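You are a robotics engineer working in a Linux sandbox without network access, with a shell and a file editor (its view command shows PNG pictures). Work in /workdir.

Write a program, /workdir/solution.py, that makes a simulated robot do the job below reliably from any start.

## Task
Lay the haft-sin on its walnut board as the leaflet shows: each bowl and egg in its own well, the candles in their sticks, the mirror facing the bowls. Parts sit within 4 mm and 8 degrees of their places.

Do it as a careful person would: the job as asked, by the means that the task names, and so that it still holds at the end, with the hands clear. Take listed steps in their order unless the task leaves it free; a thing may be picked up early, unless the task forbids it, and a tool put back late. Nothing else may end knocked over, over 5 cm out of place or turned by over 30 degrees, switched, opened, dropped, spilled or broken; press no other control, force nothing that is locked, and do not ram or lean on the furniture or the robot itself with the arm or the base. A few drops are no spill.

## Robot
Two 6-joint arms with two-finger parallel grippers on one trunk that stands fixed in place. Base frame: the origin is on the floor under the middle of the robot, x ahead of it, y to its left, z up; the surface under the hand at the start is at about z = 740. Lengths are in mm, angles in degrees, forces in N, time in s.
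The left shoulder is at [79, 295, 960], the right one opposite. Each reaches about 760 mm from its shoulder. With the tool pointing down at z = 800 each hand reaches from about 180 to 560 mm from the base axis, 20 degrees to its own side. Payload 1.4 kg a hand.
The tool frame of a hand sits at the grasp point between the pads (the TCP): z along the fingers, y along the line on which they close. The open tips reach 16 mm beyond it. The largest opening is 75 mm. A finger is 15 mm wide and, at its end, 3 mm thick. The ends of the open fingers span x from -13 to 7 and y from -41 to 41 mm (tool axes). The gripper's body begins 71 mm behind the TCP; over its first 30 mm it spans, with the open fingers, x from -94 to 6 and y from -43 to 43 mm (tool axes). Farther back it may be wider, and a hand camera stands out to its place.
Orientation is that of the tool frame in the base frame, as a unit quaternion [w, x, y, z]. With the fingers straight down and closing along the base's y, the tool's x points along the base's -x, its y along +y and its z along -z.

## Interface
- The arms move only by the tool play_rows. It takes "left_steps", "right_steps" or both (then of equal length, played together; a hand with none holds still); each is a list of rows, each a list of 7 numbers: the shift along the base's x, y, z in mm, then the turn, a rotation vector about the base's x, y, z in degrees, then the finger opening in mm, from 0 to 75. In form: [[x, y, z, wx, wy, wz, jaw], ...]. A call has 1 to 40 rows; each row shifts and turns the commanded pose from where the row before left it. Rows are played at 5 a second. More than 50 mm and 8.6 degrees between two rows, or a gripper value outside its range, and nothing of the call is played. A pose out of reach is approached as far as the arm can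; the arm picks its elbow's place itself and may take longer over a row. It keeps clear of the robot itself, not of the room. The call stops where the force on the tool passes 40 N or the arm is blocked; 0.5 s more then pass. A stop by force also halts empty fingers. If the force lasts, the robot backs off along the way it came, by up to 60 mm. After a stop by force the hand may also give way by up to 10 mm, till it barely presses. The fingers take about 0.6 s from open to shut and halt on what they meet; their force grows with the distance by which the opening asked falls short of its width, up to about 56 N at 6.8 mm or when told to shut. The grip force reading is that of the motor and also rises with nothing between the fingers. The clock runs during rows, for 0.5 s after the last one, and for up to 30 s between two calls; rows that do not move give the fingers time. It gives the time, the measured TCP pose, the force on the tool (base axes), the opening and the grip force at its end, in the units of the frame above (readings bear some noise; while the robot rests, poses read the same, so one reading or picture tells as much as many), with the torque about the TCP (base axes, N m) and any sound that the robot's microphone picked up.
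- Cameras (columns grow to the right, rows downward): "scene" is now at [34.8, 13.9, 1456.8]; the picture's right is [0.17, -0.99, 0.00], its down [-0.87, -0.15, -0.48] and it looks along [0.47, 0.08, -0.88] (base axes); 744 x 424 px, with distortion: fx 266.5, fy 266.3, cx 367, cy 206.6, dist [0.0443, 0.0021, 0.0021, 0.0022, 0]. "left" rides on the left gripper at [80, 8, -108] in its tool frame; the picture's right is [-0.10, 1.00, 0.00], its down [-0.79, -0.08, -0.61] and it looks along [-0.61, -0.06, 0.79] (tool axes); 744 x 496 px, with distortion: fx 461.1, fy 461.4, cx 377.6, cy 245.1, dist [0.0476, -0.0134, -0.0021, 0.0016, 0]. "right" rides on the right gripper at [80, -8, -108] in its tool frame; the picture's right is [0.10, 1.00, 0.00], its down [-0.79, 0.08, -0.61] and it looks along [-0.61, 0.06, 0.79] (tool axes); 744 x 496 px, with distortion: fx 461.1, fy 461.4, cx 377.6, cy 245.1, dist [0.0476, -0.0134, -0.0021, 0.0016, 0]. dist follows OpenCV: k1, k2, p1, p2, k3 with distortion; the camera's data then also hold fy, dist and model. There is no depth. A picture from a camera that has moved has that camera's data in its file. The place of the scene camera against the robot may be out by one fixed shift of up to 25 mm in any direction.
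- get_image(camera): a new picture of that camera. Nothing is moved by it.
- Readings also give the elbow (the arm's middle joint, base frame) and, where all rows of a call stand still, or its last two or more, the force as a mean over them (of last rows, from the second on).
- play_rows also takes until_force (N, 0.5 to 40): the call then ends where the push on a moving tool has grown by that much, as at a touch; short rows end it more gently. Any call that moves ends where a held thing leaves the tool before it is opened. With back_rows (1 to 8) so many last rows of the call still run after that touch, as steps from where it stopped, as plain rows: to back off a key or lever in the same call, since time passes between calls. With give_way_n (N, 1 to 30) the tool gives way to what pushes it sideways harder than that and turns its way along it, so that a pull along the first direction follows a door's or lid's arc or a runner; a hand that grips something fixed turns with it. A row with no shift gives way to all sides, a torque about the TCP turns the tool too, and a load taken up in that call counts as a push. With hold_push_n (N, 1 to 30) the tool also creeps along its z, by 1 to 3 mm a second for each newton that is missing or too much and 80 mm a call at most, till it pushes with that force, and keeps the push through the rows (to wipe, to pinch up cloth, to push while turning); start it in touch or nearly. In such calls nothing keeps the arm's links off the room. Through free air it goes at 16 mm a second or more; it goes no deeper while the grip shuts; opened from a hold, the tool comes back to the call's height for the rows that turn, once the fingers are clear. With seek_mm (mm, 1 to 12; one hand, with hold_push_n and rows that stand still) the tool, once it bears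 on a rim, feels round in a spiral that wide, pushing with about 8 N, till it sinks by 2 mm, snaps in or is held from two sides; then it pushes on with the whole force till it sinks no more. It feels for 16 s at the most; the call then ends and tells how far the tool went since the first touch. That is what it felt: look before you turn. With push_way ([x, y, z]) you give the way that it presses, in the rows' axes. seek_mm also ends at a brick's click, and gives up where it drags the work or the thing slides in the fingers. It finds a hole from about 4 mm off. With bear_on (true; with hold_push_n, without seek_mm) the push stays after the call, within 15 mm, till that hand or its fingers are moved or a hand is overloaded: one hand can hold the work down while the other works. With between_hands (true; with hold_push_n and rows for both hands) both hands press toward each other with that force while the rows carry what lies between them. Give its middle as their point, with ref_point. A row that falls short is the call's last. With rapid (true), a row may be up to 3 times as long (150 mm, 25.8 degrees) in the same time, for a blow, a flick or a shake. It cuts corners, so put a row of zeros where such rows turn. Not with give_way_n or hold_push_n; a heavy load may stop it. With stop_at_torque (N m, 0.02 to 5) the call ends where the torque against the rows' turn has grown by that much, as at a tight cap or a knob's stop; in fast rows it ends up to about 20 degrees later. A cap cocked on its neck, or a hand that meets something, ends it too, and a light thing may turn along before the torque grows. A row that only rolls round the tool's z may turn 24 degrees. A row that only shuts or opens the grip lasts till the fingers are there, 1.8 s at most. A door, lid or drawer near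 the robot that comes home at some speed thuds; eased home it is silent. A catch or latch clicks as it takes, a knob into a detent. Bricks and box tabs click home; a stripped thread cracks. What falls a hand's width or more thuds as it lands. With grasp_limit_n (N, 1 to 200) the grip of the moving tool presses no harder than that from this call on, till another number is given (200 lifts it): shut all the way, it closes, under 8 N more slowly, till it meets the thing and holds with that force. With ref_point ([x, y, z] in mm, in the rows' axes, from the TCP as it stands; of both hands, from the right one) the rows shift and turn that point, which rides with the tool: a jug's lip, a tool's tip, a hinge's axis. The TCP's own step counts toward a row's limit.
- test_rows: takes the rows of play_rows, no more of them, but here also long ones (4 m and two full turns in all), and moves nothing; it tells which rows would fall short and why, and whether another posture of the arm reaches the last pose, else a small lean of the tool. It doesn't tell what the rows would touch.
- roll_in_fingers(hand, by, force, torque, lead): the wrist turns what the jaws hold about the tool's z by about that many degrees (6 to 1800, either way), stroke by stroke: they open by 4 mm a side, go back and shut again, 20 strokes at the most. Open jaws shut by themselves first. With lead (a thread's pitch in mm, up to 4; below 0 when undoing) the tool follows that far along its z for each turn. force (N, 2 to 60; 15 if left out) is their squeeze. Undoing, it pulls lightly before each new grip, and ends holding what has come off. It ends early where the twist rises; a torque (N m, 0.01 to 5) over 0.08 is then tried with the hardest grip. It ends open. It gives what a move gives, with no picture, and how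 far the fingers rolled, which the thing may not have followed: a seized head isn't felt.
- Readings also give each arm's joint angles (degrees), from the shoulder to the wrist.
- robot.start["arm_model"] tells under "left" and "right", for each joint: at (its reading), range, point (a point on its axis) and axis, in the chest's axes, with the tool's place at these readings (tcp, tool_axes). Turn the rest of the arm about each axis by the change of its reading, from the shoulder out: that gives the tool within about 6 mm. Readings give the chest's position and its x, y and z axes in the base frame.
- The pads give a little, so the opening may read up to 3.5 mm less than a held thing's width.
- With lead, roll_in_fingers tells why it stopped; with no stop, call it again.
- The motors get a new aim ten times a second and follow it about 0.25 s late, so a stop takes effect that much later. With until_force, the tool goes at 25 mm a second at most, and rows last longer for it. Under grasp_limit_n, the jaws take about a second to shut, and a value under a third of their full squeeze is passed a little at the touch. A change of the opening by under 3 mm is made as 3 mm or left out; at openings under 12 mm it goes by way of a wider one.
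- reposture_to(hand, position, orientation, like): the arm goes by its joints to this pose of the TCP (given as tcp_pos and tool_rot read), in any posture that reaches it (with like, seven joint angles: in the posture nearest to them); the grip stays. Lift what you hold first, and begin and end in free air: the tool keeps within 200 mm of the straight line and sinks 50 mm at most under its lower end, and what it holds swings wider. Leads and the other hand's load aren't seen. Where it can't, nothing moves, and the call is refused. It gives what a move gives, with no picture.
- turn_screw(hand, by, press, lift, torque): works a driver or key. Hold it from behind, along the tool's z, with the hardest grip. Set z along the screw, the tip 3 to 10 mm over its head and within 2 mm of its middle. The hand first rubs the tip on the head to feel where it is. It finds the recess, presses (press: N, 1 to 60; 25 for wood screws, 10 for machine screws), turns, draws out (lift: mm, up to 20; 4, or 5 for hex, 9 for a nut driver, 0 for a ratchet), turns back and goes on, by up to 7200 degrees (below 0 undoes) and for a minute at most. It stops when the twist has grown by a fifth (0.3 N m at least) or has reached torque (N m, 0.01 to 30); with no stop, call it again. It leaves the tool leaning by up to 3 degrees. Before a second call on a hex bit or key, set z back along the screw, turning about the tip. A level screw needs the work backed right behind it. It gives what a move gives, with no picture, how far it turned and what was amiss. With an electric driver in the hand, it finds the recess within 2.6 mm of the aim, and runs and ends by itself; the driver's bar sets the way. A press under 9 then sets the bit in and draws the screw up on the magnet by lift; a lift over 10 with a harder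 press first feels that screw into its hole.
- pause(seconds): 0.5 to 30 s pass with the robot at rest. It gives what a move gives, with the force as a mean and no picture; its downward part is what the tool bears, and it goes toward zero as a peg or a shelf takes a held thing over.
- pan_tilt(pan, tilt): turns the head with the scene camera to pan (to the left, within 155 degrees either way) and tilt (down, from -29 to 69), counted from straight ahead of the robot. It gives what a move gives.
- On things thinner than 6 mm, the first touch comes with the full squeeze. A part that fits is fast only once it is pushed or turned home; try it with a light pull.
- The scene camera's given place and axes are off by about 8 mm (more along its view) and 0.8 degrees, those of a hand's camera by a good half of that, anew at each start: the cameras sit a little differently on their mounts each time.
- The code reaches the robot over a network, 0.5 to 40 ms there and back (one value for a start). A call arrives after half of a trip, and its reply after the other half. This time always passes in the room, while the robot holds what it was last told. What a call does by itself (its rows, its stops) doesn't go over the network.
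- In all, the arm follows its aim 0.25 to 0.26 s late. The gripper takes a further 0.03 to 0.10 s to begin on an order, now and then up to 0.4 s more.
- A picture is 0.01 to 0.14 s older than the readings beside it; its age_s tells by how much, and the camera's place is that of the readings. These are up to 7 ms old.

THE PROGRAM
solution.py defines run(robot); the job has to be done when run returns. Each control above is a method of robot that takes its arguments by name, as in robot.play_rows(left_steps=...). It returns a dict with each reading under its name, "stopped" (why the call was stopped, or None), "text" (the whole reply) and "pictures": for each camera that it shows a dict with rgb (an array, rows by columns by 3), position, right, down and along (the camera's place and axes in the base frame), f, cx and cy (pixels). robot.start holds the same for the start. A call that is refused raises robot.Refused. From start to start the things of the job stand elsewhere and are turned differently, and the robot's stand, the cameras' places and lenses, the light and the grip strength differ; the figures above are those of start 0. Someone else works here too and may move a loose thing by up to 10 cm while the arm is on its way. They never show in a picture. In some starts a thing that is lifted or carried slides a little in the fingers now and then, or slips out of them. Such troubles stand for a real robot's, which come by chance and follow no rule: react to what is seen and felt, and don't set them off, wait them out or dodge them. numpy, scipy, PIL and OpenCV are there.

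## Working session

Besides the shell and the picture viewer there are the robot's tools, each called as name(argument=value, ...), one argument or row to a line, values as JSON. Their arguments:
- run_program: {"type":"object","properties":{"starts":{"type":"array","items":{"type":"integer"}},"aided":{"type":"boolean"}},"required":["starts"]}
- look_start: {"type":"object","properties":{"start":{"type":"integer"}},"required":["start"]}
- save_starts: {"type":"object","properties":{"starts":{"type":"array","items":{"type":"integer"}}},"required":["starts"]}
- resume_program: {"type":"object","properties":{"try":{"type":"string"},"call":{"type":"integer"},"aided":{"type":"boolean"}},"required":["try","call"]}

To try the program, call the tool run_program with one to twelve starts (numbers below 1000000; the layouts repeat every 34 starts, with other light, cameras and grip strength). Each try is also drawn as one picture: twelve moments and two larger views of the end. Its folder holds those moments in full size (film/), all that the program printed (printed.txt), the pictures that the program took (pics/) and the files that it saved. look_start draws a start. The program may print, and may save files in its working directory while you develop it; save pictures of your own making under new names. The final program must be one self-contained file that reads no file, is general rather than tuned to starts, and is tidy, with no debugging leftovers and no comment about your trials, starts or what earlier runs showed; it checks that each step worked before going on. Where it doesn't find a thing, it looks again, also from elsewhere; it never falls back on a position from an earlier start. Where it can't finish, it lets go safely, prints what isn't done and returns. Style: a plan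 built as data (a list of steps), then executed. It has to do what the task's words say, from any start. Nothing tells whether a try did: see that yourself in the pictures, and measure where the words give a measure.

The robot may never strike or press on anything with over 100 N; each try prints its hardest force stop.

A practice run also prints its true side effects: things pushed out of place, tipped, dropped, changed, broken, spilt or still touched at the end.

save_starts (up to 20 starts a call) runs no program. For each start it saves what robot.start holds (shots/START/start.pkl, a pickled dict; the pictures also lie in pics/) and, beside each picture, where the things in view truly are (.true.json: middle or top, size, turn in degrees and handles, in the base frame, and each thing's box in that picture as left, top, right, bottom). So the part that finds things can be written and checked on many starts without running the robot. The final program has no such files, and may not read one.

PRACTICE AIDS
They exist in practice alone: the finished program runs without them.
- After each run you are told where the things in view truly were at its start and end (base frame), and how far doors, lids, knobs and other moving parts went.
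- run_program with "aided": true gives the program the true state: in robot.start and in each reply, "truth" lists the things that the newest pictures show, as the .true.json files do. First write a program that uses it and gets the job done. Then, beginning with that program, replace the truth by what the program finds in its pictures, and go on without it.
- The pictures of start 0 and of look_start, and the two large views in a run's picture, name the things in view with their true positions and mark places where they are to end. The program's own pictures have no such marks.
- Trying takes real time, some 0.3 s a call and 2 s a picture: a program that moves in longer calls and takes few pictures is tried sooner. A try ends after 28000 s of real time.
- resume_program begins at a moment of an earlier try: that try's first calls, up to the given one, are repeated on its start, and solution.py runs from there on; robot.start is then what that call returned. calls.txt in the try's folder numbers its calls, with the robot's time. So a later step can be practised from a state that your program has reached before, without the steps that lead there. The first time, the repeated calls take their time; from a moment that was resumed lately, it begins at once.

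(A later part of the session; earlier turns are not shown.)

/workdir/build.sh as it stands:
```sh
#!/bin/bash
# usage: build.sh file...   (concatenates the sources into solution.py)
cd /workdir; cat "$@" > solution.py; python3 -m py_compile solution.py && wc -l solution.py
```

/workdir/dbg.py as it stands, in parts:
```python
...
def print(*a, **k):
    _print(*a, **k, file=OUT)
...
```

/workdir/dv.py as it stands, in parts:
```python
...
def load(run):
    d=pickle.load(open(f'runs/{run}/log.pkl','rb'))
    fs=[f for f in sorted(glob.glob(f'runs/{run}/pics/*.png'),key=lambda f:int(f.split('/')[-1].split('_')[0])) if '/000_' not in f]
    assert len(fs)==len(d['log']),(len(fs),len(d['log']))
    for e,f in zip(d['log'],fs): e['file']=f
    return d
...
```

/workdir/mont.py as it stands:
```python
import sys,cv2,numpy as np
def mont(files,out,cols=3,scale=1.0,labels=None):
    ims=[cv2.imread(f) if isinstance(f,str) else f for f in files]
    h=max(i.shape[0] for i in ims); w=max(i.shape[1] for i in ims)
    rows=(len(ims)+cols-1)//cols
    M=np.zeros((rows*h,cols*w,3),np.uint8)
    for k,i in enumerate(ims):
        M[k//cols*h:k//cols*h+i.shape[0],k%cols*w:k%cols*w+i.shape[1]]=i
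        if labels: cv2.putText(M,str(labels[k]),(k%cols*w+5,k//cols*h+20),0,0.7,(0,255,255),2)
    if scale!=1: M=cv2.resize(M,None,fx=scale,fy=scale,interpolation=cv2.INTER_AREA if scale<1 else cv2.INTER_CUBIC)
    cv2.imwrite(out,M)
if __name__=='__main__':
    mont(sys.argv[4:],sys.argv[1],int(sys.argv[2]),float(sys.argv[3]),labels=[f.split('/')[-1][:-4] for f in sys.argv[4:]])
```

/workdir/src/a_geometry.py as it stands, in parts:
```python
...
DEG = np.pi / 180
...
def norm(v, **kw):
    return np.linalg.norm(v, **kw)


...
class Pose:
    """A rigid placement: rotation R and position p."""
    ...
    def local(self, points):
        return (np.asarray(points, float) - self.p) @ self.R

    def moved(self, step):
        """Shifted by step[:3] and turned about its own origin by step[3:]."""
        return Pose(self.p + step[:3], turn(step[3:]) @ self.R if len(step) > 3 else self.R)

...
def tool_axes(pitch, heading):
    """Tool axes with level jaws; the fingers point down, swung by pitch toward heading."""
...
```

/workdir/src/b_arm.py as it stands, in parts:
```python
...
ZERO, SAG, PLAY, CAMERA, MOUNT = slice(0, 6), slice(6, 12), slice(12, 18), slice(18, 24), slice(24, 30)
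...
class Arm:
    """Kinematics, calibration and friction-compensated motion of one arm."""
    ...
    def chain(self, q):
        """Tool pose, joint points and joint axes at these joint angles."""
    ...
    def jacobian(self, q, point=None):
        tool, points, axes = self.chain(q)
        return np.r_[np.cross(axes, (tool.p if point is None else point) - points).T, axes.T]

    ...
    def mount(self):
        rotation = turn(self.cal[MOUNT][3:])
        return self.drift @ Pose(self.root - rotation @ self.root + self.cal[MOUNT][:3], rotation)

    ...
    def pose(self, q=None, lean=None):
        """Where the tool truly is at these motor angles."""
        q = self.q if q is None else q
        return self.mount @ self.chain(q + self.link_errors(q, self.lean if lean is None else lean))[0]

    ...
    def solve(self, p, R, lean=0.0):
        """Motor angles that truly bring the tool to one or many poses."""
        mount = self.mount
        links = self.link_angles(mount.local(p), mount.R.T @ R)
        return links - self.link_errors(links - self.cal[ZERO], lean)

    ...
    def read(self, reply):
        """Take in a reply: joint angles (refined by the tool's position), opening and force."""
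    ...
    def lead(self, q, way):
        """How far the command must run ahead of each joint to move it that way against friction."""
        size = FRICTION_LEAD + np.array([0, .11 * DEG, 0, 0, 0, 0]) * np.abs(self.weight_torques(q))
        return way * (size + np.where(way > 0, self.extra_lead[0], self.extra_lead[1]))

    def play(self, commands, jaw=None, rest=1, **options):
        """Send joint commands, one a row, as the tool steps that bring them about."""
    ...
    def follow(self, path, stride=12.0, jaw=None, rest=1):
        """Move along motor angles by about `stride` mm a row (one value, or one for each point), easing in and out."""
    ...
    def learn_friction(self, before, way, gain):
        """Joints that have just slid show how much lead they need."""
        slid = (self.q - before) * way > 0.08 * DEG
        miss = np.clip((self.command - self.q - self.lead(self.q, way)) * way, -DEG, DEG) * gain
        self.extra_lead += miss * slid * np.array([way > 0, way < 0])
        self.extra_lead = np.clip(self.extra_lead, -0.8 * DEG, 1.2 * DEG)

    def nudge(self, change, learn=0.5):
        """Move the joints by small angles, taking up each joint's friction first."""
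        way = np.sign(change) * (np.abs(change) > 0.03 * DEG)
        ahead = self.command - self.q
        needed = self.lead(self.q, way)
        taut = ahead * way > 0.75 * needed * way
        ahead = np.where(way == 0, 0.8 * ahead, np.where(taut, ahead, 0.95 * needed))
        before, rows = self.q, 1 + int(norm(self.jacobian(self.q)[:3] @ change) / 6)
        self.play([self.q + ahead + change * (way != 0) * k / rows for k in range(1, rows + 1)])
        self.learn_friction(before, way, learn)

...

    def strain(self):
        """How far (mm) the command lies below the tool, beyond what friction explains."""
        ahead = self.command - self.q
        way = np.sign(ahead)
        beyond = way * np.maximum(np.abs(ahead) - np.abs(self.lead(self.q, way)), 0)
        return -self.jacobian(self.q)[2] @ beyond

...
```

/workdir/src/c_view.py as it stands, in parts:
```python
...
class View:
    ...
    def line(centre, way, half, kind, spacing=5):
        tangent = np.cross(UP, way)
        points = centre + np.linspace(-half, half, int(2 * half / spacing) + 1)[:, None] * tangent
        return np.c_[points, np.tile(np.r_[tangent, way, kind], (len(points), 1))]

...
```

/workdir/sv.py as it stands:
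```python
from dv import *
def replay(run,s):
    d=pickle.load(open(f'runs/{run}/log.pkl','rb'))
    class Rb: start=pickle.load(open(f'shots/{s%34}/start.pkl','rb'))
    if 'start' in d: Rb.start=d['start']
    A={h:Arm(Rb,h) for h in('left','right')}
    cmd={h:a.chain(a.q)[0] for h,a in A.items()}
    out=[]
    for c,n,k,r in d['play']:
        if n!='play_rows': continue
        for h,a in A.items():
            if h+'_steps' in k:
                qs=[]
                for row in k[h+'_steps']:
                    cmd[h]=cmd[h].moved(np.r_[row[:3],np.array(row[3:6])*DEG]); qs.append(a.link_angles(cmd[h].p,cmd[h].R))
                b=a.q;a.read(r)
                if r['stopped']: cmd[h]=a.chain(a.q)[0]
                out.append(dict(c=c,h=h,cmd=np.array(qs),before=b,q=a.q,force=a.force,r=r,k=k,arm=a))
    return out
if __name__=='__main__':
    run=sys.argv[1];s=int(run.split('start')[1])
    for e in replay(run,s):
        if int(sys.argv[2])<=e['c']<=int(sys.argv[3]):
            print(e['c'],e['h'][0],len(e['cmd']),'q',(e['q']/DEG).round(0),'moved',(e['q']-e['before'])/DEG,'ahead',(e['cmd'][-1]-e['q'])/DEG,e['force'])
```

run_program(
  starts=[0],
  aided=true,
)

```text
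start 0: the program ran to its end; ended at 413 s after 271 calls; force stops 0; side effects: none; picture: runs/012_start0/film.png
truly, at the start (base frame, mm): walnut haft-sin board middle [420.0, 90.0, 751.0], turned -90.0 degrees; garlic bowl middle [328.0, 362.0, 772.0], turned -81.0 degrees; sumac bowl middle [391.0, 494.0, 764.0], turned -81.0 degrees; coin bowl middle [490.0, 387.0, 766.0], turned -81.0 degrees; oleaster bowl middle [315.0, 447.0, 768.0], turned -81.0 degrees; apple bowl middle [415.0, 340.0, 779.0], turned -81.0 degrees; sprout bowl middle [473.0, 492.0, 774.0], turned -104.0 degrees; pudding bowl middle [403.0, 417.0, 762.0], turned -81.0 degrees; pink painted egg ornament middle [322.0, -264.0, 776.0], turned -92.0 degrees; brass candlestick middle [405.0, -139.0, 778.0], turned -92.0 degrees; red candle middle [485.0, -140.0, 786.0], turned -92.0 degrees; yellow painted egg ornament middle [326.0, -164.0, 776.0], turned -92.0 degrees; brass candlestick middle [399.0, -295.0, 778.0], turned -92.0 degrees; red candle middle [479.0, -300.0, 786.0], turned -92.0 degrees; brass mirror foot middle [422.0, -213.0, 756.0], turned -56.0 degrees; arched mirror middle [495.0, -221.0, 801.0], turned -92.0 degrees
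truly, at the end (base frame, mm): walnut haft-sin board middle [420.0, 90.0, 751.0], turned -90.0 degrees; garlic bowl middle [328.0, 362.0, 772.0], turned -81.0 degrees; sumac bowl middle [391.0, 494.0, 764.0], turned -81.0 degrees; coin bowl middle [490.0, 387.0, 766.0], turned -81.0 degrees; oleaster bowl middle [315.0, 447.0, 768.0], turned -81.0 degrees; apple bowl middle [415.0, 340.0, 779.0], turned -81.0 degrees; sprout bowl middle [473.0, 492.0, 774.0], turned -104.0 degrees; pudding bowl middle [403.0, 417.0, 762.0], turned -81.0 degrees; pink painted egg ornament middle [322.0, -264.0, 776.0], turned -92.0 degrees; brass candlestick middle [405.0, -139.0, 778.0], turned -92.0 degrees; red candle middle [485.0, -140.0, 786.0], turned -92.0 degrees; yellow painted egg ornament middle [326.0, -164.0, 776.0], turned -92.0 degrees; brass candlestick middle [399.0, -295.0, 778.0], turned -92.0 degrees; red candle middle [479.0, -300.0, 786.0], turned -92.0 degrees; brass mirror foot middle [422.0, -213.0, 756.0], turned -56.0 degrees; arched mirror middle [495.0, -221.0, 801.0], turned -92.0 degrees
```

```bash
cd /workdir; cat > t.py <<'EOF'
from dv import *
O=pickle.load(open('runs/012_start0/out.pkl','rb'))
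for k in range(0,len(O),16):
    j=O[k][1];print(O[k][0],'j',j+1,'ahead',np.array([(o[2]-o[3])[j]/DEG for o in O[k:k+16]]));print('      q   ',np.array([(o[3]-O[k][3])[j]/DEG for o in O[k:k+16]]))
EOF
python3 t.py
```

```text
0 j 1 ahead [0.55 0.37 0.46 0.39 0.33 0.43 0.43 0.4  0.39 0.45 0.52 0.31 0.36 0.36 0.37 0.29]
      q    [0.   0.29 0.29 0.46 0.62 0.63 0.72 0.85 0.96 1.   1.03 1.35 1.39 1.49 1.58 1.77]
0 j 2 ahead [1.41 1.49 1.59 1.69 1.48 1.57 1.6  1.72 1.57 1.68 1.77 1.85 1.69 1.76 1.87 1.52]
      q    [0.   0.02 0.03 0.02 0.33 0.34 0.41 0.39 0.64 0.64 0.65 0.66 0.93 0.95 0.95 1.39]
0 j 3 ahead [0.69 0.7  0.4  0.22 0.3  0.4  0.48 0.31 0.39 0.48 0.4  0.49 0.42 0.51 0.48 0.53]
      q    [0.   0.09 0.49 0.77 0.79 0.79 0.81 1.08 1.1  1.11 1.29 1.3  1.47 1.48 1.61 1.66]
0 j 4 ahead [0.98 1.07 1.17 1.26 1.36 0.94 1.04 1.14 1.29 1.38 1.28 1.37 0.77 0.88 0.88 1.01]
      q    [0.   0.01 0.01 0.02 0.02 0.54 0.54 0.54 0.49 0.5  0.71 0.71 1.41 1.4  1.5  1.47]
0 j 5 ahead [1.28 1.4  1.2  1.28 1.2  1.29 0.89 0.99 1.08 1.2  0.99 1.09 1.19 0.81 0.8  0.88]
      q    [ 0.   -0.02  0.28  0.3   0.48  0.49  0.99  1.    1.    0.99  1.29  1.29  1.29  1.78  1.88  1.9 ]
1 j 1 ahead [0.37 0.29 0.37 0.46 0.55 0.6  0.66 0.34 0.43 0.5  0.47 0.55 0.46 0.39 0.52 0.54]
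      q    [0.   0.18 0.2  0.21 0.22 0.27 0.31 0.73 0.74 0.77 0.9  0.92 1.11 1.28 1.25 1.33]
1 j 2 ahead [1.97 1.99 2.05 2.14 2.21 1.96 1.75 1.83 1.56 1.69 1.73 1.66 1.74 1.52 1.61 1.69]
      q    [0.   0.07 0.12 0.13 0.15 0.5  0.82 0.84 1.21 1.18 1.24 1.41 1.43 1.75 1.76 1.78]
1 j 3 ahead [ 0.13 -0.31 -0.21 -0.12 -0.08  0.04  0.13  0.2  -0.    0.11  0.2   0.25  0.1  -0.16 -0.3  -0.22]
      q    [0.   0.55 0.55 0.55 0.61 0.6  0.6  0.63 0.93 0.92 0.93 0.99 1.23 1.6  1.83 1.85]
1 j 4 ahead [1.39 1.51 1.59 1.59 1.65 1.65 1.68 1.77 1.87 1.69 1.59 1.67 1.78 1.79 1.9  2.02]
      q    [ 0.   -0.02  0.    0.11  0.14  0.25  0.31  0.32  0.32  0.61  0.81  0.82  0.82  0.9   0.89  0.88]
1 j 5 ahead [0.91 0.99 1.11 0.88 1.01 1.01 1.11 1.21 0.79 0.88 0.98 0.99 1.09 1.2  1.31 0.6 ]
      q    [0.   0.03 0.   0.33 0.31 0.4  0.41 0.4  0.92 0.93 0.93 1.02 1.03 1.01 1.01 1.82]
2 j 1 ahead [0.48 0.39 0.43 0.4  0.36 0.3  0.4  0.33 0.3  0.4  0.4  0.38 0.43 0.42 0.45 0.3 ]
      q    [0.   0.19 0.25 0.38 0.52 0.68 0.68 0.85 0.98 0.98 1.08 1.2  1.25 1.36 1.43 1.68]
2 j 2 ahead [1.91 2.   2.11 2.01 2.13 2.2  1.88 1.82 1.91 1.99 2.08 2.14 2.23 1.95 2.04 2.03]
      q    [0.   0.01 0.   0.2  0.18 0.21 0.63 0.79 0.8  0.82 0.83 0.86 0.88 1.26 1.27 1.38]
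2 j 3 ahead [-0.42 -0.41 -0.39 -0.78 -0.72 -0.67 -0.87 -1.09 -1.02 -0.98 -0.9  -0.87 -0.78 -0.73 -0.69 -0.69]
      q    [0.   0.09 0.18 0.66 0.7  0.75 1.05 1.37 1.4  1.46 1.48 1.55 1.56 1.61 1.67 1.77]
2 j 4 ahead [2.48 1.71 1.8  1.91 2.   2.09 1.47 1.52 1.62 1.71 1.82 1.91 2.01 2.1  1.8  1.89]
      q    [0.   0.87 0.88 0.87 0.88 0.9  1.61 1.67 1.67 1.67 1.67 1.67 1.67 1.68 2.08 2.09]
2 j 5 ahead [1.21 0.81 0.9  1.   1.1  1.21 0.71 0.79 0.88 0.98 1.09 0.6  0.71 0.81 0.89 0.99]
      q    [0.   0.5  0.51 0.51 0.51 0.5  1.1  1.12 1.12 1.12 1.12 1.71 1.7  1.7  1.71 1.72]
```

```bash
cd /workdir; cat > t.py <<'EOF'
from sv import *
def plot(series,W=1500,H=200,lim=3):
    ims=[]
    for name,pts in series:
        im=np.full((H,W,3),255,np.uint8)
        for y in range(-lim,lim+1): cv2.line(im,(0,int(H/2-y*H/2/lim)),(W,int(H/2-y*H/2/lim)),(200,200,200) if y else (0,0,0))
        for x,y,c in pts: cv2.circle(im,(int(x*W),int(H/2-y*H/2/lim)),3,c,-1)
        cv2.putText(im,name,(5,15),0,.5,(0,0,0));ims.append(im)
    return np.vstack(ims)
E=replay('008_start33',33);print(len(E))
out=[]
for h in ('left','right'):
    F=[e for e in E if e['h']==h];S=[]
    for j in range(5):
        pts=[]
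        for i,e in enumerate(F):
            c=e['cmd'];mv=(e['q']-e['before'])[j]/DEG
            d=np.diff(np.r_[[e['before']],c][:,j]);d=d[np.abs(d)>1e-5]
            if abs(mv)>.25 and len(d) and np.sign(d[-1])==np.sign(mv) and abs(e['force'][2])<3: pts.append((i/len(F),(c[-1]-e['q'])[j]/DEG,(0,0,255) if mv>0 else (255,0,0)))
        S.append((f'{h} j{j+1} n={len(F)}',pts))
    out.append(plot(S,750,170))
cv2.imwrite('v/m.png',np.hstack(out))
EOF
python3 t.py
```

```text
253
```

View /workdir/v/m.png

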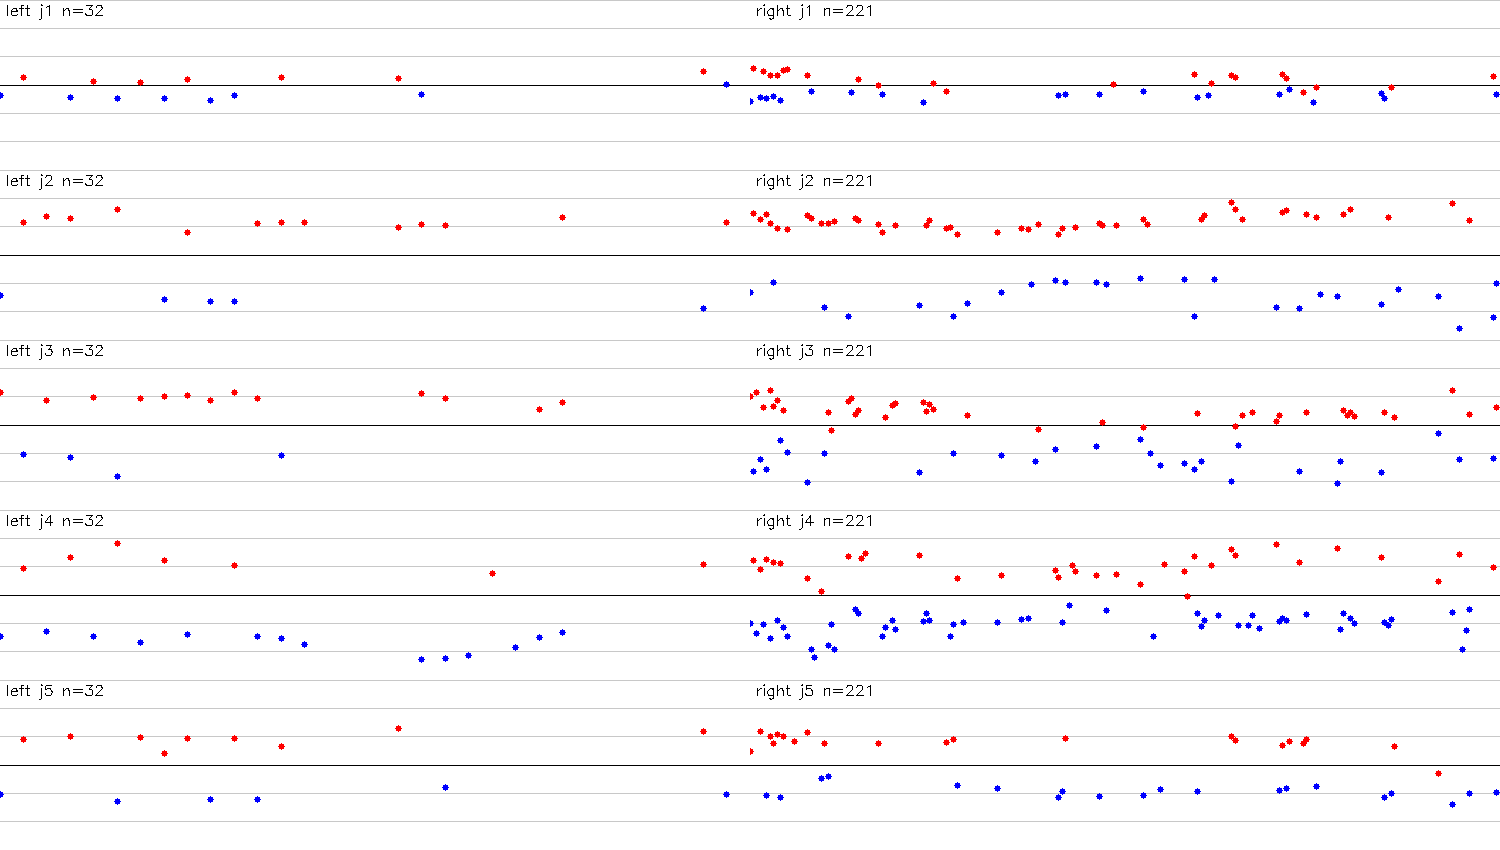

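```bash
cd /workdir; cat > exp2.py <<'EOF'

np.set_printoptions(precision=2,suppress=True,linewidth=200)
import pickle
def run(robot):
    arm=Arm(robot,'left');other=Arm(robot,'right')
    other.play(np.linspace(other.q,other.solve(np.array([230,-500,990.]),tool_axes(10*DEG,-45*DEG)),10)[1:])
    q0=np.array([30,20,100,35,89,3])*DEG
    arm.play(np.linspace(arm.command,q0,12)[1:])
    def measure(tag):
        got=[]
        for s in (1,-1,1,-1):
            w=q0+s*np.array([3,-4,4,4,4,4])*DEG
            arm.play(list(np.linspace(arm.command,w,4)[1:])+list(np.linspace(w,q0,9)),rest=2);got.append((arm.q-q0)/DEG)
        got=np.array(got);c=got.mean(0)
        print('%-14s'%tag,'centre',c,'half',(got[::2]-got[1::2]).mean(0)/2,'cart',(arm.chain(q0+c*DEG)[0]-arm.chain(q0)[0])*[1,1,1,57,57,57])
    e=np.eye(6)*DEG
    measure('start');measure('again')
    for k in range(40): arm.play([q0])
    measure('40 still calls')
    arm.play([q0]*160)
    measure('160 still rows')
    arm.play([q0+e[1]*.8,q0]*80)
    measure('wiggle j2')
    arm.play([q0+e[3]*3,q0]*80)
    measure('wiggle j4')
    for k in range(40): arm.play([q0+e[2]*.1*min(k,39-k)])
    measure('fine j3')
    q1=np.array([-20,0,80,70,89,30])*DEG
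    for k in range(3): arm.play(list(np.linspace(q0,q1,15))+list(np.linspace(q1,q0,15)))
    measure('big')
    t=arm.chain(q0)[0]
    r=robot.reposture_to(hand='left',position=[float(x) for x in t.p],orientation=[float(x) for x in Rotation.from_matrix(t.R).as_quat()[[3,0,1,2]]],like=[float(x) for x in np.insert(q0/DEG,2,0)]);arm.read(r);print(r['text'][:100],(arm.q-q0)/DEG)
    measure('reposture')
    for k in range(3):
        arm.play([q0+np.array([1,2.5,2,2.5,2,2])*DEG*a*(-1)**i for i,a in enumerate(np.linspace(1,0,12))]);print('dither',(arm.q-q0)/DEG)
    measure('dither')
EOF
./build.sh src/a_*.py src/b_*.py exp2.py
```

```text
403 solution.py
```

run_program(
  starts=[0],
  aided=true,
)

```text
start 0: the program ran to its end; ended at 351 s after 144 calls; force stops 0; side effects: none; picture: runs/013_start0/film.png
truly, at the start (base frame, mm): walnut haft-sin board middle [420.0, 90.0, 751.0], turned -90.0 degrees; garlic bowl middle [328.0, 362.0, 772.0], turned -81.0 degrees; sumac bowl middle [391.0, 494.0, 764.0], turned -81.0 degrees; coin bowl middle [490.0, 387.0, 766.0], turned -81.0 degrees; oleaster bowl middle [315.0, 447.0, 768.0], turned -81.0 degrees; apple bowl middle [415.0, 340.0, 779.0], turned -81.0 degrees; sprout bowl middle [473.0, 492.0, 774.0], turned -104.0 degrees; pudding bowl middle [403.0, 417.0, 762.0], turned -81.0 degrees; pink painted egg ornament middle [322.0, -264.0, 776.0], turned -92.0 degrees; brass candlestick middle [405.0, -139.0, 778.0], turned -92.0 degrees; red candle middle [485.0, -140.0, 786.0], turned -92.0 degrees; yellow painted egg ornament middle [326.0, -164.0, 776.0], turned -92.0 degrees; brass candlestick middle [399.0, -295.0, 778.0], turned -92.0 degrees; red candle middle [479.0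, -300.0, 786.0], turned -92.0 degrees; brass mirror foot middle [422.0, -213.0, 756.0], turned -56.0 degrees; arched mirror middle [495.0, -221.0, 801.0], turned -92.0 degrees
truly, at the end (base frame, mm): walnut haft-sin board middle [420.0, 90.0, 751.0], turned -90.0 degrees; garlic bowl middle [328.0, 362.0, 772.0], turned -81.0 degrees; sumac bowl middle [391.0, 494.0, 764.0], turned -81.0 degrees; coin bowl middle [490.0, 387.0, 766.0], turned -81.0 degrees; oleaster bowl middle [315.0, 447.0, 768.0], turned -81.0 degrees; apple bowl middle [415.0, 340.0, 779.0], turned -81.0 degrees; sprout bowl middle [473.0, 492.0, 774.0], turned -104.0 degrees; pudding bowl middle [403.0, 417.0, 762.0], turned -81.0 degrees; pink painted egg ornament middle [322.0, -264.0, 776.0], turned -92.0 degrees; brass candlestick middle [405.0, -139.0, 778.0], turned -92.0 degrees; red candle middle [485.0, -140.0, 786.0], turned -92.0 degrees; yellow painted egg ornament middle [326.0, -164.0, 776.0], turned -92.0 degrees; brass candlestick middle [399.0, -295.0, 778.0], turned -92.0 degrees; red candle middle [479.0, -300.0, 786.0], turned -92.0 degrees; brass mirror foot middle [422.0, -213.0, 756.0], turned -56.0 degrees; arched mirror middle [495.0, -221.0, 801.0], turned -92.0 degrees
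start          centre [-0.12  0.32  0.28  0.03 -0.   -0.02] half [ 0.57 -1.55  1.18  1.07  1.15  0.82] cart [-1.25  1.7  -3.71  0.32  0.54  0.09]
again          centre [-0.02  0.34  0.25 -0.27  0.07 -0.05] half [ 0.58 -1.6   1.15  1.07  1.12  0.9 ] cart [-0.29  0.66 -3.35  0.23  0.23  0.01]
40 still calls centre [-0.07  0.18  0.55 -0.18  0.17 -0.17] half [ 0.58 -1.51  1.08  1.23  1.17  0.77] cart [-1.51  2.19 -3.95  0.47  0.35 -0.01]
160 still rows centre [-0.1  -0.03  0.75 -0.4   0.2  -0.1 ] half [ 0.53 -1.42  1.04  1.23  1.16  0.9 ] cart [-1.33  2.36 -3.32  0.35  0.16  0.09]
wiggle j2      centre [-0.07  0.09  0.63 -0.38  0.34 -0.2 ] half [ 0.5  -1.58  1.22  1.17  1.1   0.8 ] cart [-0.8   2.39 -3.59  0.5   0.1   0.04]
wiggle j4      centre [-0.1  -0.05  0.73 -0.53  0.37 -0.35] half [ 0.65 -1.59  1.12  1.25  1.18  0.95] cart [-0.44  2.61 -3.02  0.49 -0.11 -0.06]
fine j3        centre [-0.18 -0.12  0.87 -0.6   0.38 -0.28] half [ 0.54 -1.6   1.23  1.31  1.07  0.88] cart [-0.5   3.29 -3.2   0.47 -0.1   0.09]
big            centre [-0.23 -0.17  0.92 -0.67  0.33 -0.4 ] half [ 0.65 -1.48  1.02  1.26  1.13  0.85] cart [-0.25  3.54 -2.98  0.44 -0.17  0.01]
time_s: 312.0
left_tcp_pos: [417.9, 89.0, 892.5]
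left_tool_rot: [0.2, 0.236, 0.948, -0.073]
left_wri [-0.45  1.18  0.33 -1.06 -0.88 -0.91]
reposture      centre [ 0.05  0.2   0.27  0.05  0.07 -0.03] half [ 0.51 -1.45  0.89  1.38  1.12  0.78] cart [-1.69  0.83 -2.84  0.33  0.41 -0.04]
dither [0.1  0.23 0.14 0.26 0.1  0.1 ]
dither [-0.09  0.21  0.13  0.12  0.09 -0.1 ]
dither [-0.01  0.43  0.3  -0.12  0.11 -0.1 ]
dither         centre [-0.05  0.17  0.28 -0.12  0.08 -0.05] half [ 0.45 -1.39  1.06  1.32  0.98  0.75] cart [-0.67  1.13 -2.53  0.24  0.24  0.04]
```

```bash
cd /workdir; grep -v "^  down" runs/008_start33/printed.txt | sed -n '22,200p' | cut -c1-110 | head -120
```

```text
== left stick right 30 10 left stick 43 1
#19 c42 pre stick [ 0.6  0.  -0.1] [ 0.1 -0.1 -0.1] 108.0
refit stick [ 1.5 -0.3 -0.3] [ 0. -0. -0.] 0.73
grasp stick [0.6 0.3 0.8] [ 0.2 -0.5  0.1] 1.12 26.3
#20 c48 grip stick [-0.4 -0.1 -0.7] [-0.1  0.2 -0. ] 64.0
gripped stick [-3.1  1.1  0.2] [-0.2 -0.8  0.1] 0.65
#21 c51 hover left stick [-0.7 -0.6 -0.7] [-0.1  0.   0.1] 33.0
hold stick [ 0.2 -0.5 -0.8] [ 0.2 -0.1 -0.1] 0.75
aimed left stick [-0.3 -0.1  8.4] [ 0.1  0.  -0. ] 0.0
#22 c61 seated left stick
hold stick [-1.5  0.1  1.2] [ 0.  -0.6 -0.1] 0.66
#23 c65 left left stick
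refit stick [2.6 2.1 0.1] [ 0. -0. -0.] 0.63
== right stick right 15 -15 right stick 23 0
#24 c67 pre stick
refit stick [ 3.  -1.  -0.2] [-0. -0. -0.] 0.71
grasp stick [-0.  -0.3 -0.1] [-0.3 -0.7 -0. ] 0.56 26.6
#25 c74 grip stick
gripped stick [-2.   0.   0.4] [ 0.1 -1.2 -0. ] 0.67
#26 c77 hover right stick [-1.   0.9  0.1] [0.1 0.  0.2] 41.0
hold stick [2.4 0.2 3.3] [-0.2  0.4  0. ] 0.67
aimed right stick [-0.3  0.5  9.7] [-0.1  0.1  0.2] 0.01
#27 c87 seated right stick [-1.1 -0.4  1. ] [ 0.1 -0.1  0. ] 41.0
hold stick [-2.1 -0.1  2.5] [-0.  -0.3 -0. ] 0.75
#28 c91 left right stick [ 0.  -0.3 -0.9] [-0.1  0.2 -0.1] 53.0
refit stick [ 0.6 -1.3 -0. ] [ 0. -0. -0.] 0.67
== foot right 10 0 foot -2 5
#29 c93 pre foot
refit foot [ 1.8 -0.4  0. ] [-0.  -0.   0.4] 0.94
grasp foot [-0.4 -0.4  0. ] [-0.  -0.5 -0.1] 0.87 49.6
#30 c99 grip foot
gripped foot [-1.5 -0.   0.3] [-0.1 -0.9 -0.3] 0.9
#31 c102 hover foot
hold foot [ 0.2 -0.2  2.5] [-0.   0.4  0.2] 0.81
aimed foot [-0.6  0.   9. ] [-0.4  0.6 -0. ] 0.06
#32 c113 stuck foot
#33 c115 hover foot
hold foot [-0.1  0.2  0.1] [-0.2  0.   0.1] 0.83
aimed foot [-1.  -0.9  7.6] [-0.5  0.6 -0. ] -0.01
#34 c125 stuck foot
#35 c127 hover foot
hold foot [-0.4  0.2 -0. ] [-0.1 -0.8 -0. ] 0.87
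aimed foot [-1.  -1.2  7.7] [ 0. -0.  0.] 0.02
#36 c138 stuck foot
#37 c140 hover foot
hold foot [-0.1 -0.2 -0.2] [ 0.1 -0.8 -0.1] 0.79
aimed foot [-0.8 -1.3  9.2] [ 0.1 -0.1 -0.1] -0.04
#38 c152 stuck foot
#39 c154 hover foot
hold foot [-0.   0.  -0.1] [ 0.  -0.2  0.1] 0.78
aimed foot [-0.5 -1.1  8.2] [ 0.2 -0.2 -0.1] -1.71
#40 c167 stuck foot
#41 c169 hover foot
hold foot [-0.2 -0.1 -0.1] [ 0.1 -0.7 -0. ] 0.77
aimed foot [ 1.8  1.5 12.5] [ 0.8 -1.1  0. ] -0.03
#42 c182 stuck foot
#43 c184 seated foot
hold foot [ 0.   0.  -0.3] [ 0.  -0.2 -0.1] 0.77
#44 c188 left foot
refit foot [ 3.5 -1.5  0.1] [ 0.   0.  -0.2] 0.61
== left candle right 30 9 left candle 43 1
#45 c190 pre candle
refit candle [-0.5 -0.3 -0.1] [-0. -0. -0.] 0.98
grasp candle [ 1.1 -0.1  0.4] [ 0.2 -0.6 -0.2] 0.87 15.2
#46 c199 grip candle
gripped candle [-0.5  0.5  0.1] [-0.6  0.1  0.3] 0.9
#47 c202 hover left candle
hold candle [-2.1  0.1  1. ] [-0.1 -2.   0.1] 0.95
refit stick [-3.1 -2.4 -0.3] [ 0. -0. -0.] 0.89
aimed left candle [-0.1 -0.4 19.4] [ 0.3 -0.2  0.1] -1.69
#48 c213 seated left candle
hold candle [-0.3 -0.1  0.1] [ 0.1 -0.2 -0. ] 0.97
#49 c217 left left candle
refit candle [0.7 0.4 0.1] [-0. -0. -0.] 0.81
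== right candle right 20 -2 right candle 23 0
#50 c219 pre candle
refit candle [ 0.7  0.  -0.1] [-0. -0.  0.] 0.98
grasp candle [0.6 0.7 1.1] [-0.  -0.7 -0. ] 0.96 15.2
#51 c225 grip candle
gripped candle [-1.3  0.7  0.1] [ 0.4  0.3 -0.1] 0.96
#52 c228 hover right candle
hold candle [-1.1  0.3  0.3] [-0.3 -1.3  0.1] 0.98
refit stick [-1.4 -1.3 -0.1] [ 0. -0.  0.] 0.73
aimed right candle [-0.1 -0.3 19.7] [ 0.1 -0.2 -0.1] -0.2
#53 c238 stuck right candle [-0.3 -0.5  0.8] [ 0.1 -0.1 -0. ] 32.0
#54 c240 hover right candle [-0.1 -0.1 -0.7] [-0.1  0.  -0.1] 31.0
hold candle [ 0.7  0.  -0.5] [-0.2  0.8  0.1] 0.95
refit stick [1.9 1.9 0.3] [ 0. -0. -0.] 0.84
aimed right candle [ 0.1 -0.3 19.8] [0.1 0.  0. ] 0.61
#55 c251 seated right candle
hold candle [ 0.1  0.  -0. ] [-0.1  0.2  0. ] 0.92
#56 c255 left right candle [-0.  -0.1 -0.3] [-0.1  0.  -0.1] 38.0
refit candle [2.5 0.9 0.3] [ 0.  0. -0.] 0.93
== mirror right 20 0 mirror -2 2
#57 c257 pre mirror
refit mirror [-0.5 -0.2 -0.5] [-0.  -0.   0.1] 0.64
grasp mirror [0.1 0.2 0.3] [-0.  -0.5 -0. ] 0.8 57.7
#58 c264 grip mirror
gripped mirror [-1.4  0.3 -0.5] [-0.   0.3 -0.3] 0.59
#59 c267 hover mirror
hold mirror [-0.1  0.   0.5] [-0.  -0.3 -0. ] 0.57
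refit foot [1.4 1.5 0.2] [-0.   0.  -0.2] 0.3
aimed mirror [ 1.8  1.1 20.2] [ 0.  -0.2 -0. ] 17.75
#60 c275 stuck mirror
#61 c277 hover mirror
hold mirror [-0.4  0.   0.6] [-0.1 -0.5 -0.1] 0.6
refit foot [0.9 1.6 0.2] [-0.   0.  -0.4] 0.29
aimed mirror [ 3.4  1.9 20. ] [ 0.3 -0.5 -0. ] 0.0
#62 c291 seated mirror
hold mirror [-0.6 -0.   0.1] [-0.  -0.7 -0.1] 0.59
#63 c295 left mirror
refit mirror [2.2 1.3 0.2] [-0.   0.  -1.2] 0.28
== apple left 25 -39 apple 9 3
#64 c298 pre apple [-0.8 -0.8  0. ] [ 0.1  0.1 -0.1] 236.0
refit apple [-0.9 -1.6  0.1] [ 0.  0. -0.] 0.7
grasp apple [0.3 0.4 0.6] [-0.2 -0.2 -0. ] 0.68 52.9
#65 c303 grip apple [-0.6  0.3 -0.5] [0.1 0.1 0.1] 123.0
gripped apple [-1.4 -0.6  0.4] [ 0.2  1.  -0.1] 0.79
#66 c306 hover apple [-0.8  0.7 -0.4] [ 0.2  0.1 -0. ] 112.0
hold apple [ 0.9  1.  -2.5] [-0.5 -0.3  0.1] 0.82
```

```bash
cd /workdir; cat > solution.py <<'EOF'
import numpy as np
def run(robot):
    def show(tag,r):
        keep=[l for l in r['text'].split('\n') if not l.startswith(('left','chest','head','right_elbow','right joints','right_moment','right_finger','right_gripper'))]
        print(tag,' | '.join(keep))
    def where():
        r=robot.get_image(camera='right');print([t['centre'] for t in r['truth'] if 'foot' in t['name'] or 'board' in t['name']])
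    show('start',robot.start);where()
    z=[0,0,0,0,0,0,0]
    r=robot.play_rows(right_steps=[z]*5,hold_push_n=8,seek_mm=5,push_way=[0,0,-1]);show('seek',r);where()
    r=robot.play_rows(right_steps=[z]*5);show('rest',r)
EOF
```

```text
(no output)
```

resume_program(
  try="008_start33",
  call=115,
  aided=true,
)

```text
start 33: the program ran to its end; ended at 190 s after 4 calls; force stops 0; side effects: sin foot is still touched; picture: runs/014_start33/film.png
truly, at the start (base frame, mm): walnut haft-sin board middle [415.0, -14.0, 751.0], turned -92.0 degrees; garlic bowl middle [338.0, 262.0, 772.0], turned -90.0 degrees; sumac bowl middle [420.0, 383.0, 764.0], turned -90.0 degrees; coin bowl middle [502.0, 262.0, 766.0], turned -90.0 degrees; oleaster bowl middle [338.0, 348.0, 768.0], turned -90.0 degrees; apple bowl middle [420.0, 227.0, 779.0], turned -90.0 degrees; sprout bowl middle [502.0, 348.0, 774.0], turned -90.0 degrees; pudding bowl middle [420.0, 305.0, 762.0], turned -90.0 degrees; pink painted egg ornament middle [337.0, -375.0, 776.0], turned -90.0 degrees; brass candlestick middle [415.0, -247.0, 778.0], turned -90.0 degrees; red candle middle [495.0, -245.0, 786.0], turned -90.0 degrees; yellow painted egg ornament middle [337.0, -275.0, 776.0], turned -90.0 degrees; brass candlestick middle [395.0, -400.0, 778.0], turned 21.0 degrees; red candle middle [495.0, -405.0, 786.0], turned -90.0 degrees; brass mirror foot middle [415.0, -325.0, 756.0], turned -90.0 degrees; arched mirror middle [508.0, -325.0, 801.0], turned -90.0 degrees
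truly, at the end (base frame, mm): walnut haft-sin board middle [415.0, -14.0, 751.0], turned -92.0 degrees; garlic bowl middle [338.0, 262.0, 772.0], turned -90.0 degrees; sumac bowl middle [420.0, 383.0, 764.0], turned -90.0 degrees; coin bowl middle [502.0, 262.0, 766.0], turned -90.0 degrees; oleaster bowl middle [338.0, 348.0, 768.0], turned -90.0 degrees; apple bowl middle [420.0, 227.0, 779.0], turned -90.0 degrees; sprout bowl middle [502.0, 348.0, 774.0], turned -90.0 degrees; pudding bowl middle [420.0, 305.0, 762.0], turned -90.0 degrees; brass candlestick middle [497.0, 94.0, 788.0], turned -58.0 degrees; red candle middle [495.0, -245.0, 786.0], turned -90.0 degrees; yellow painted egg ornament middle [337.0, -275.0, 776.0], turned -90.0 degrees; brass candlestick middle [489.0, -130.0, 788.0], turned 60.0 degrees; brass mirror foot middle [493.0, -17.0, 774.0], turned -92.0 degrees; arched mirror middle [508.0, -325.0, 801.0], turned -90.0 degrees; haft-sin leaflet middle [800.0, 29.0, 873.0], turned -102.0 degrees; white candle tray middle [420.0, -325.0, 750.0], turned -90.0 degrees
start taken
[[415.0, -14.0, 751.0], [491.0, -19.0, 777.0]]
seek time_s: 188.8 | right_tcp_pos: [480.7, -2.4, 797.9] | right_tool_rot: [0.158, 0.047, 0.985, 0.049] | right_wrist_force: [-0.9, -2.2, 4.0] | right_mean force: [0.88, 0.52, 6.19] | right_joint angles: [34.3, 53.7, 0.0, 67.8, 40.4, 96.4, 38.7] | the right tool went since the first touch: [-0.4, 0.7, -0.3]
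[[415.0, -14.0, 751.0], [493.0, -17.0, 774.0]]
rest time_s: 190.3 | right_tcp_pos: [480.7, -2.3, 797.9] | right_tool_rot: [0.158, 0.046, 0.985, 0.048] | right_wrist_force: [-1.3, -2.7, 4.5] | right_mean force: [-1.08, -2.94, 4.61] | right_joint angles: [34.3, 53.8, 0.0, 67.8, 40.4, 96.4, 38.7]
```

```bash
cd /workdir; python3 - <<'EOF'
import re
s=open('src/b_arm.py').read()
a=s.index('    def nudge(self');b=s.index('    def strain(self')
s=s[:a]+'''    def nudge(self, change, learn=0.3):
        """Move the joints by small angles. A joint that rests is first brought near to sliding; one not needed is eased."""
        way = np.sign(change) * (np.abs(change) > 0.05 * DEG)
        ahead, middle = self.command - self.q, (self.extra_lead[0] - self.extra_lead[1]) / 2
        taut = way * np.maximum(ahead * way, (middle + 0.8 * (self.lead(self.q, way) - middle)) * way)
        aim = self.q + np.where(way == 0, middle + 0.75 * (ahead - middle), taut + change)
        before = self.q
        self.play(np.linspace(self.command, aim, 2 + int(np.abs(aim - self.command).max() / (0.8 * DEG)))[1:])
        self.learn_friction(before, way, learn)

    def correction(self, miss, point, weights):
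        """Joint changes that shift a carried point and turn the tool by `miss`, as weighted by a matrix."""
        slope = weights @ self.jacobian(self.q + self.cal[ZERO], self.mount.local(point))
        effort = np.diag(np.array([30, 60, 50, 25, 15, 3.0]) ** 2)
        change = np.linalg.solve(slope.T @ slope + effort, slope.T @ weights @ miss)
        return change - self.cal[PLAY] * (np.clip(self.lean + change / (0.2 * DEG), -1, 1) - self.lean)

    def settle(self, goal, weights, tolerance, frame=Pose(), tries=10):
        """Close the loop on the joint readings until a frame that the tool carries is at the goal; gives the error left."""
        for attempt in range(tries + 1):
            now = self.pose() @ frame
            error = norm(weights @ (goal - now))
            if error < tolerance * (1 + attempt / tries) or attempt == tries:
                return error
            self.nudge(self.correction(goal - now, now.p, weights))

'''+s[b:]
s=s.replace("slid = (self.q - before) * way > 0.08 * DEG","slid = (self.q - before) * way > 0.2 * DEG")
open('src/b_arm.py','w').write(s)
EOF
cat > exp2.py <<'EOF'

np.set_printoptions(precision=1,suppress=True,linewidth=200)
import pickle
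def run(robot):
    arm=Arm(robot,'left');other=Arm(robot,'right');rng=np.random.default_rng(0)
    other.play(np.linspace(other.q,other.solve(np.array([230,-500,990.]),tool_axes(10*DEG,-45*DEG)),10)[1:])
    W=np.diag([1,1,.3,30,30,30]);nudge=arm.nudge;f=open('out.txt','w')
    for q0 in ([30,20,100,35,89,3],[30,40,65,52,95,13],[30,45,50,57,89,3]):
        q0=np.array(q0)*DEG;base=arm.pose(q0)
        for k in range(8):
            arm.follow(list(np.linspace(arm.q,q0-np.array([0,4,0,-4,0,0])*DEG,4)[1:])+[q0],12)
            goal=base.moved(np.r_[rng.normal(size=3)*[2,2,1],rng.normal(size=3)*.5*DEG]);seq=[]
            def spy(c,*a): seq.append((arm.pose()-goal)[:3]);nudge(c,*a)
            arm.nudge=spy
            e=arm.settle(goal,W,.8,tries=12);seq.append((arm.pose()-goal)[:3]);seq=np.array(seq)
            print(round(e,1),norm(seq[:,:2],axis=1),'z',seq[:,2].min().round(1),seq[:,2].max().round(1),file=f)
        print(arm.extra_lead/DEG,file=f)
EOF
./build.sh src/a_*.py src/b_*.py exp2.py
```

```text
383 solution.py
```

run_program(
  starts=[0],
  aided=true,
)

```text
start 0: the program ran to its end; ended at 153 s after 100 calls; force stops 0; side effects: none; picture: runs/015_start0/film.png
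truly, at the start (base frame, mm): walnut haft-sin board middle [420.0, 90.0, 751.0], turned -90.0 degrees; garlic bowl middle [328.0, 362.0, 772.0], turned -81.0 degrees; sumac bowl middle [391.0, 494.0, 764.0], turned -81.0 degrees; coin bowl middle [490.0, 387.0, 766.0], turned -81.0 degrees; oleaster bowl middle [315.0, 447.0, 768.0], turned -81.0 degrees; apple bowl middle [415.0, 340.0, 779.0], turned -81.0 degrees; sprout bowl middle [473.0, 492.0, 774.0], turned -104.0 degrees; pudding bowl middle [403.0, 417.0, 762.0], turned -81.0 degrees; pink painted egg ornament middle [322.0, -264.0, 776.0], turned -92.0 degrees; brass candlestick middle [405.0, -139.0, 778.0], turned -92.0 degrees; red candle middle [485.0, -140.0, 786.0], turned -92.0 degrees; yellow painted egg ornament middle [326.0, -164.0, 776.0], turned -92.0 degrees; brass candlestick middle [399.0, -295.0, 778.0], turned -92.0 degrees; red candle middle [479.0, -300.0, 786.0], turned -92.0 degrees; brass mirror foot middle [422.0, -213.0, 756.0], turned -56.0 degrees; arched mirror middle [495.0, -221.0, 801.0], turned -92.0 degrees
truly, at the end (base frame, mm): walnut haft-sin board middle [420.0, 90.0, 751.0], turned -90.0 degrees; garlic bowl middle [328.0, 362.0, 772.0], turned -81.0 degrees; sumac bowl middle [391.0, 494.0, 764.0], turned -81.0 degrees; coin bowl middle [490.0, 387.0, 766.0], turned -81.0 degrees; oleaster bowl middle [315.0, 447.0, 768.0], turned -81.0 degrees; apple bowl middle [415.0, 340.0, 779.0], turned -81.0 degrees; sprout bowl middle [473.0, 492.0, 774.0], turned -104.0 degrees; pudding bowl middle [403.0, 417.0, 762.0], turned -81.0 degrees; pink painted egg ornament middle [322.0, -264.0, 776.0], turned -92.0 degrees; brass candlestick middle [405.0, -139.0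, 778.0], turned -92.0 degrees; red candle middle [485.0, -140.0, 786.0], turned -92.0 degrees; yellow painted egg ornament middle [326.0, -164.0, 776.0], turned -92.0 degrees; brass candlestick middle [399.0, -295.0, 778.0], turned -92.0 degrees; red candle middle [479.0, -300.0, 786.0], turned -92.0 degrees; brass mirror foot middle [422.0, -213.0, 756.0], turned -56.0 degrees; arched mirror middle [495.0, -221.0, 801.0], turned -92.0 degrees
```

```bash
cd /workdir; cat runs/015_start0/out.txt
```

```text
0.6 [3.8 3.1 0.7 1.  0.6] z -6.8 1.3
0.3 [4.9 3.1 0.3] z -1.8 0.1
0.8 [6.2 3.5 0.5] z -0.6 1.2
0.6 [4.9 1.5 1.1 0.6] z 0.6 1.8
0.2 [3.1 1.8 1.5 0.1] z 0.2 0.5
0.8 [3.6 2.8 0.7] z -0.1 1.3
0.8 [0.4 0.8 0.8] z -1.9 -0.0
0.8 [4.7 0.8 1.  1.  0.7] z -1.0 0.0
[[-0.1 -0.4 -0.4 -0.2 -0.1 -0.1]
 [ 0.2 -0.  -0.2  0.2  0.2 -0. ]]
0.8 [4.5 1.8 0.8] z -3.6 0.9
0.8 [1.3 1.3 1.  0.7] z -1.7 0.6
0.4 [2.5 2.3 1.2 0.2] z -5.3 1.3
0.9 [6.5 0.1] z -2.6 1.9
0.9 [2.3 0.9 1.7 1.2 0.9] z -1.5 1.0
0.9 [4.7 4.  2.5 1.7 2.2 0.8] z -3.6 -0.4
0.8 [0.8 1.2 1.5 1.1 1.1 0.8] z -1.9 0.7
0.3 [5.2 1.1 0.2] z 0.1 0.8
[[ 0.  -0.8 -0.8 -0.3 -0.  -0.2]
 [ 0.1 -0.1 -0.4  0.  -0.  -0.1]]
1.1 [4.4 3.9 1.3 2.  3.9 0.9] z -4.8 4.8
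0.7 [2.  1.  0.7] z 0.0 2.4
1.0 [3.7 2.2 2.2 1.  0.7] z -3.9 -0.4
0.8 [6.9 0.3] z -6.7 -1.5
0.9 [3.7 4.6 3.9 1.8 1.4 0.9] z -1.3 2.5
0.9 [4.8 3.4 2.3 0.7 0.7 0.2] z -5.0 2.2
0.8 [3.4 0.5] z 1.0 2.8
0.6 [5.4 3.6 1.1 1.2 1.5 0.4] z -4.0 3.6
[[ 0.1 -0.8 -0.8 -0.2 -0.1 -0.1]
 [-0.   0.1 -0.7  0.3 -0.1 -0.1]]
```

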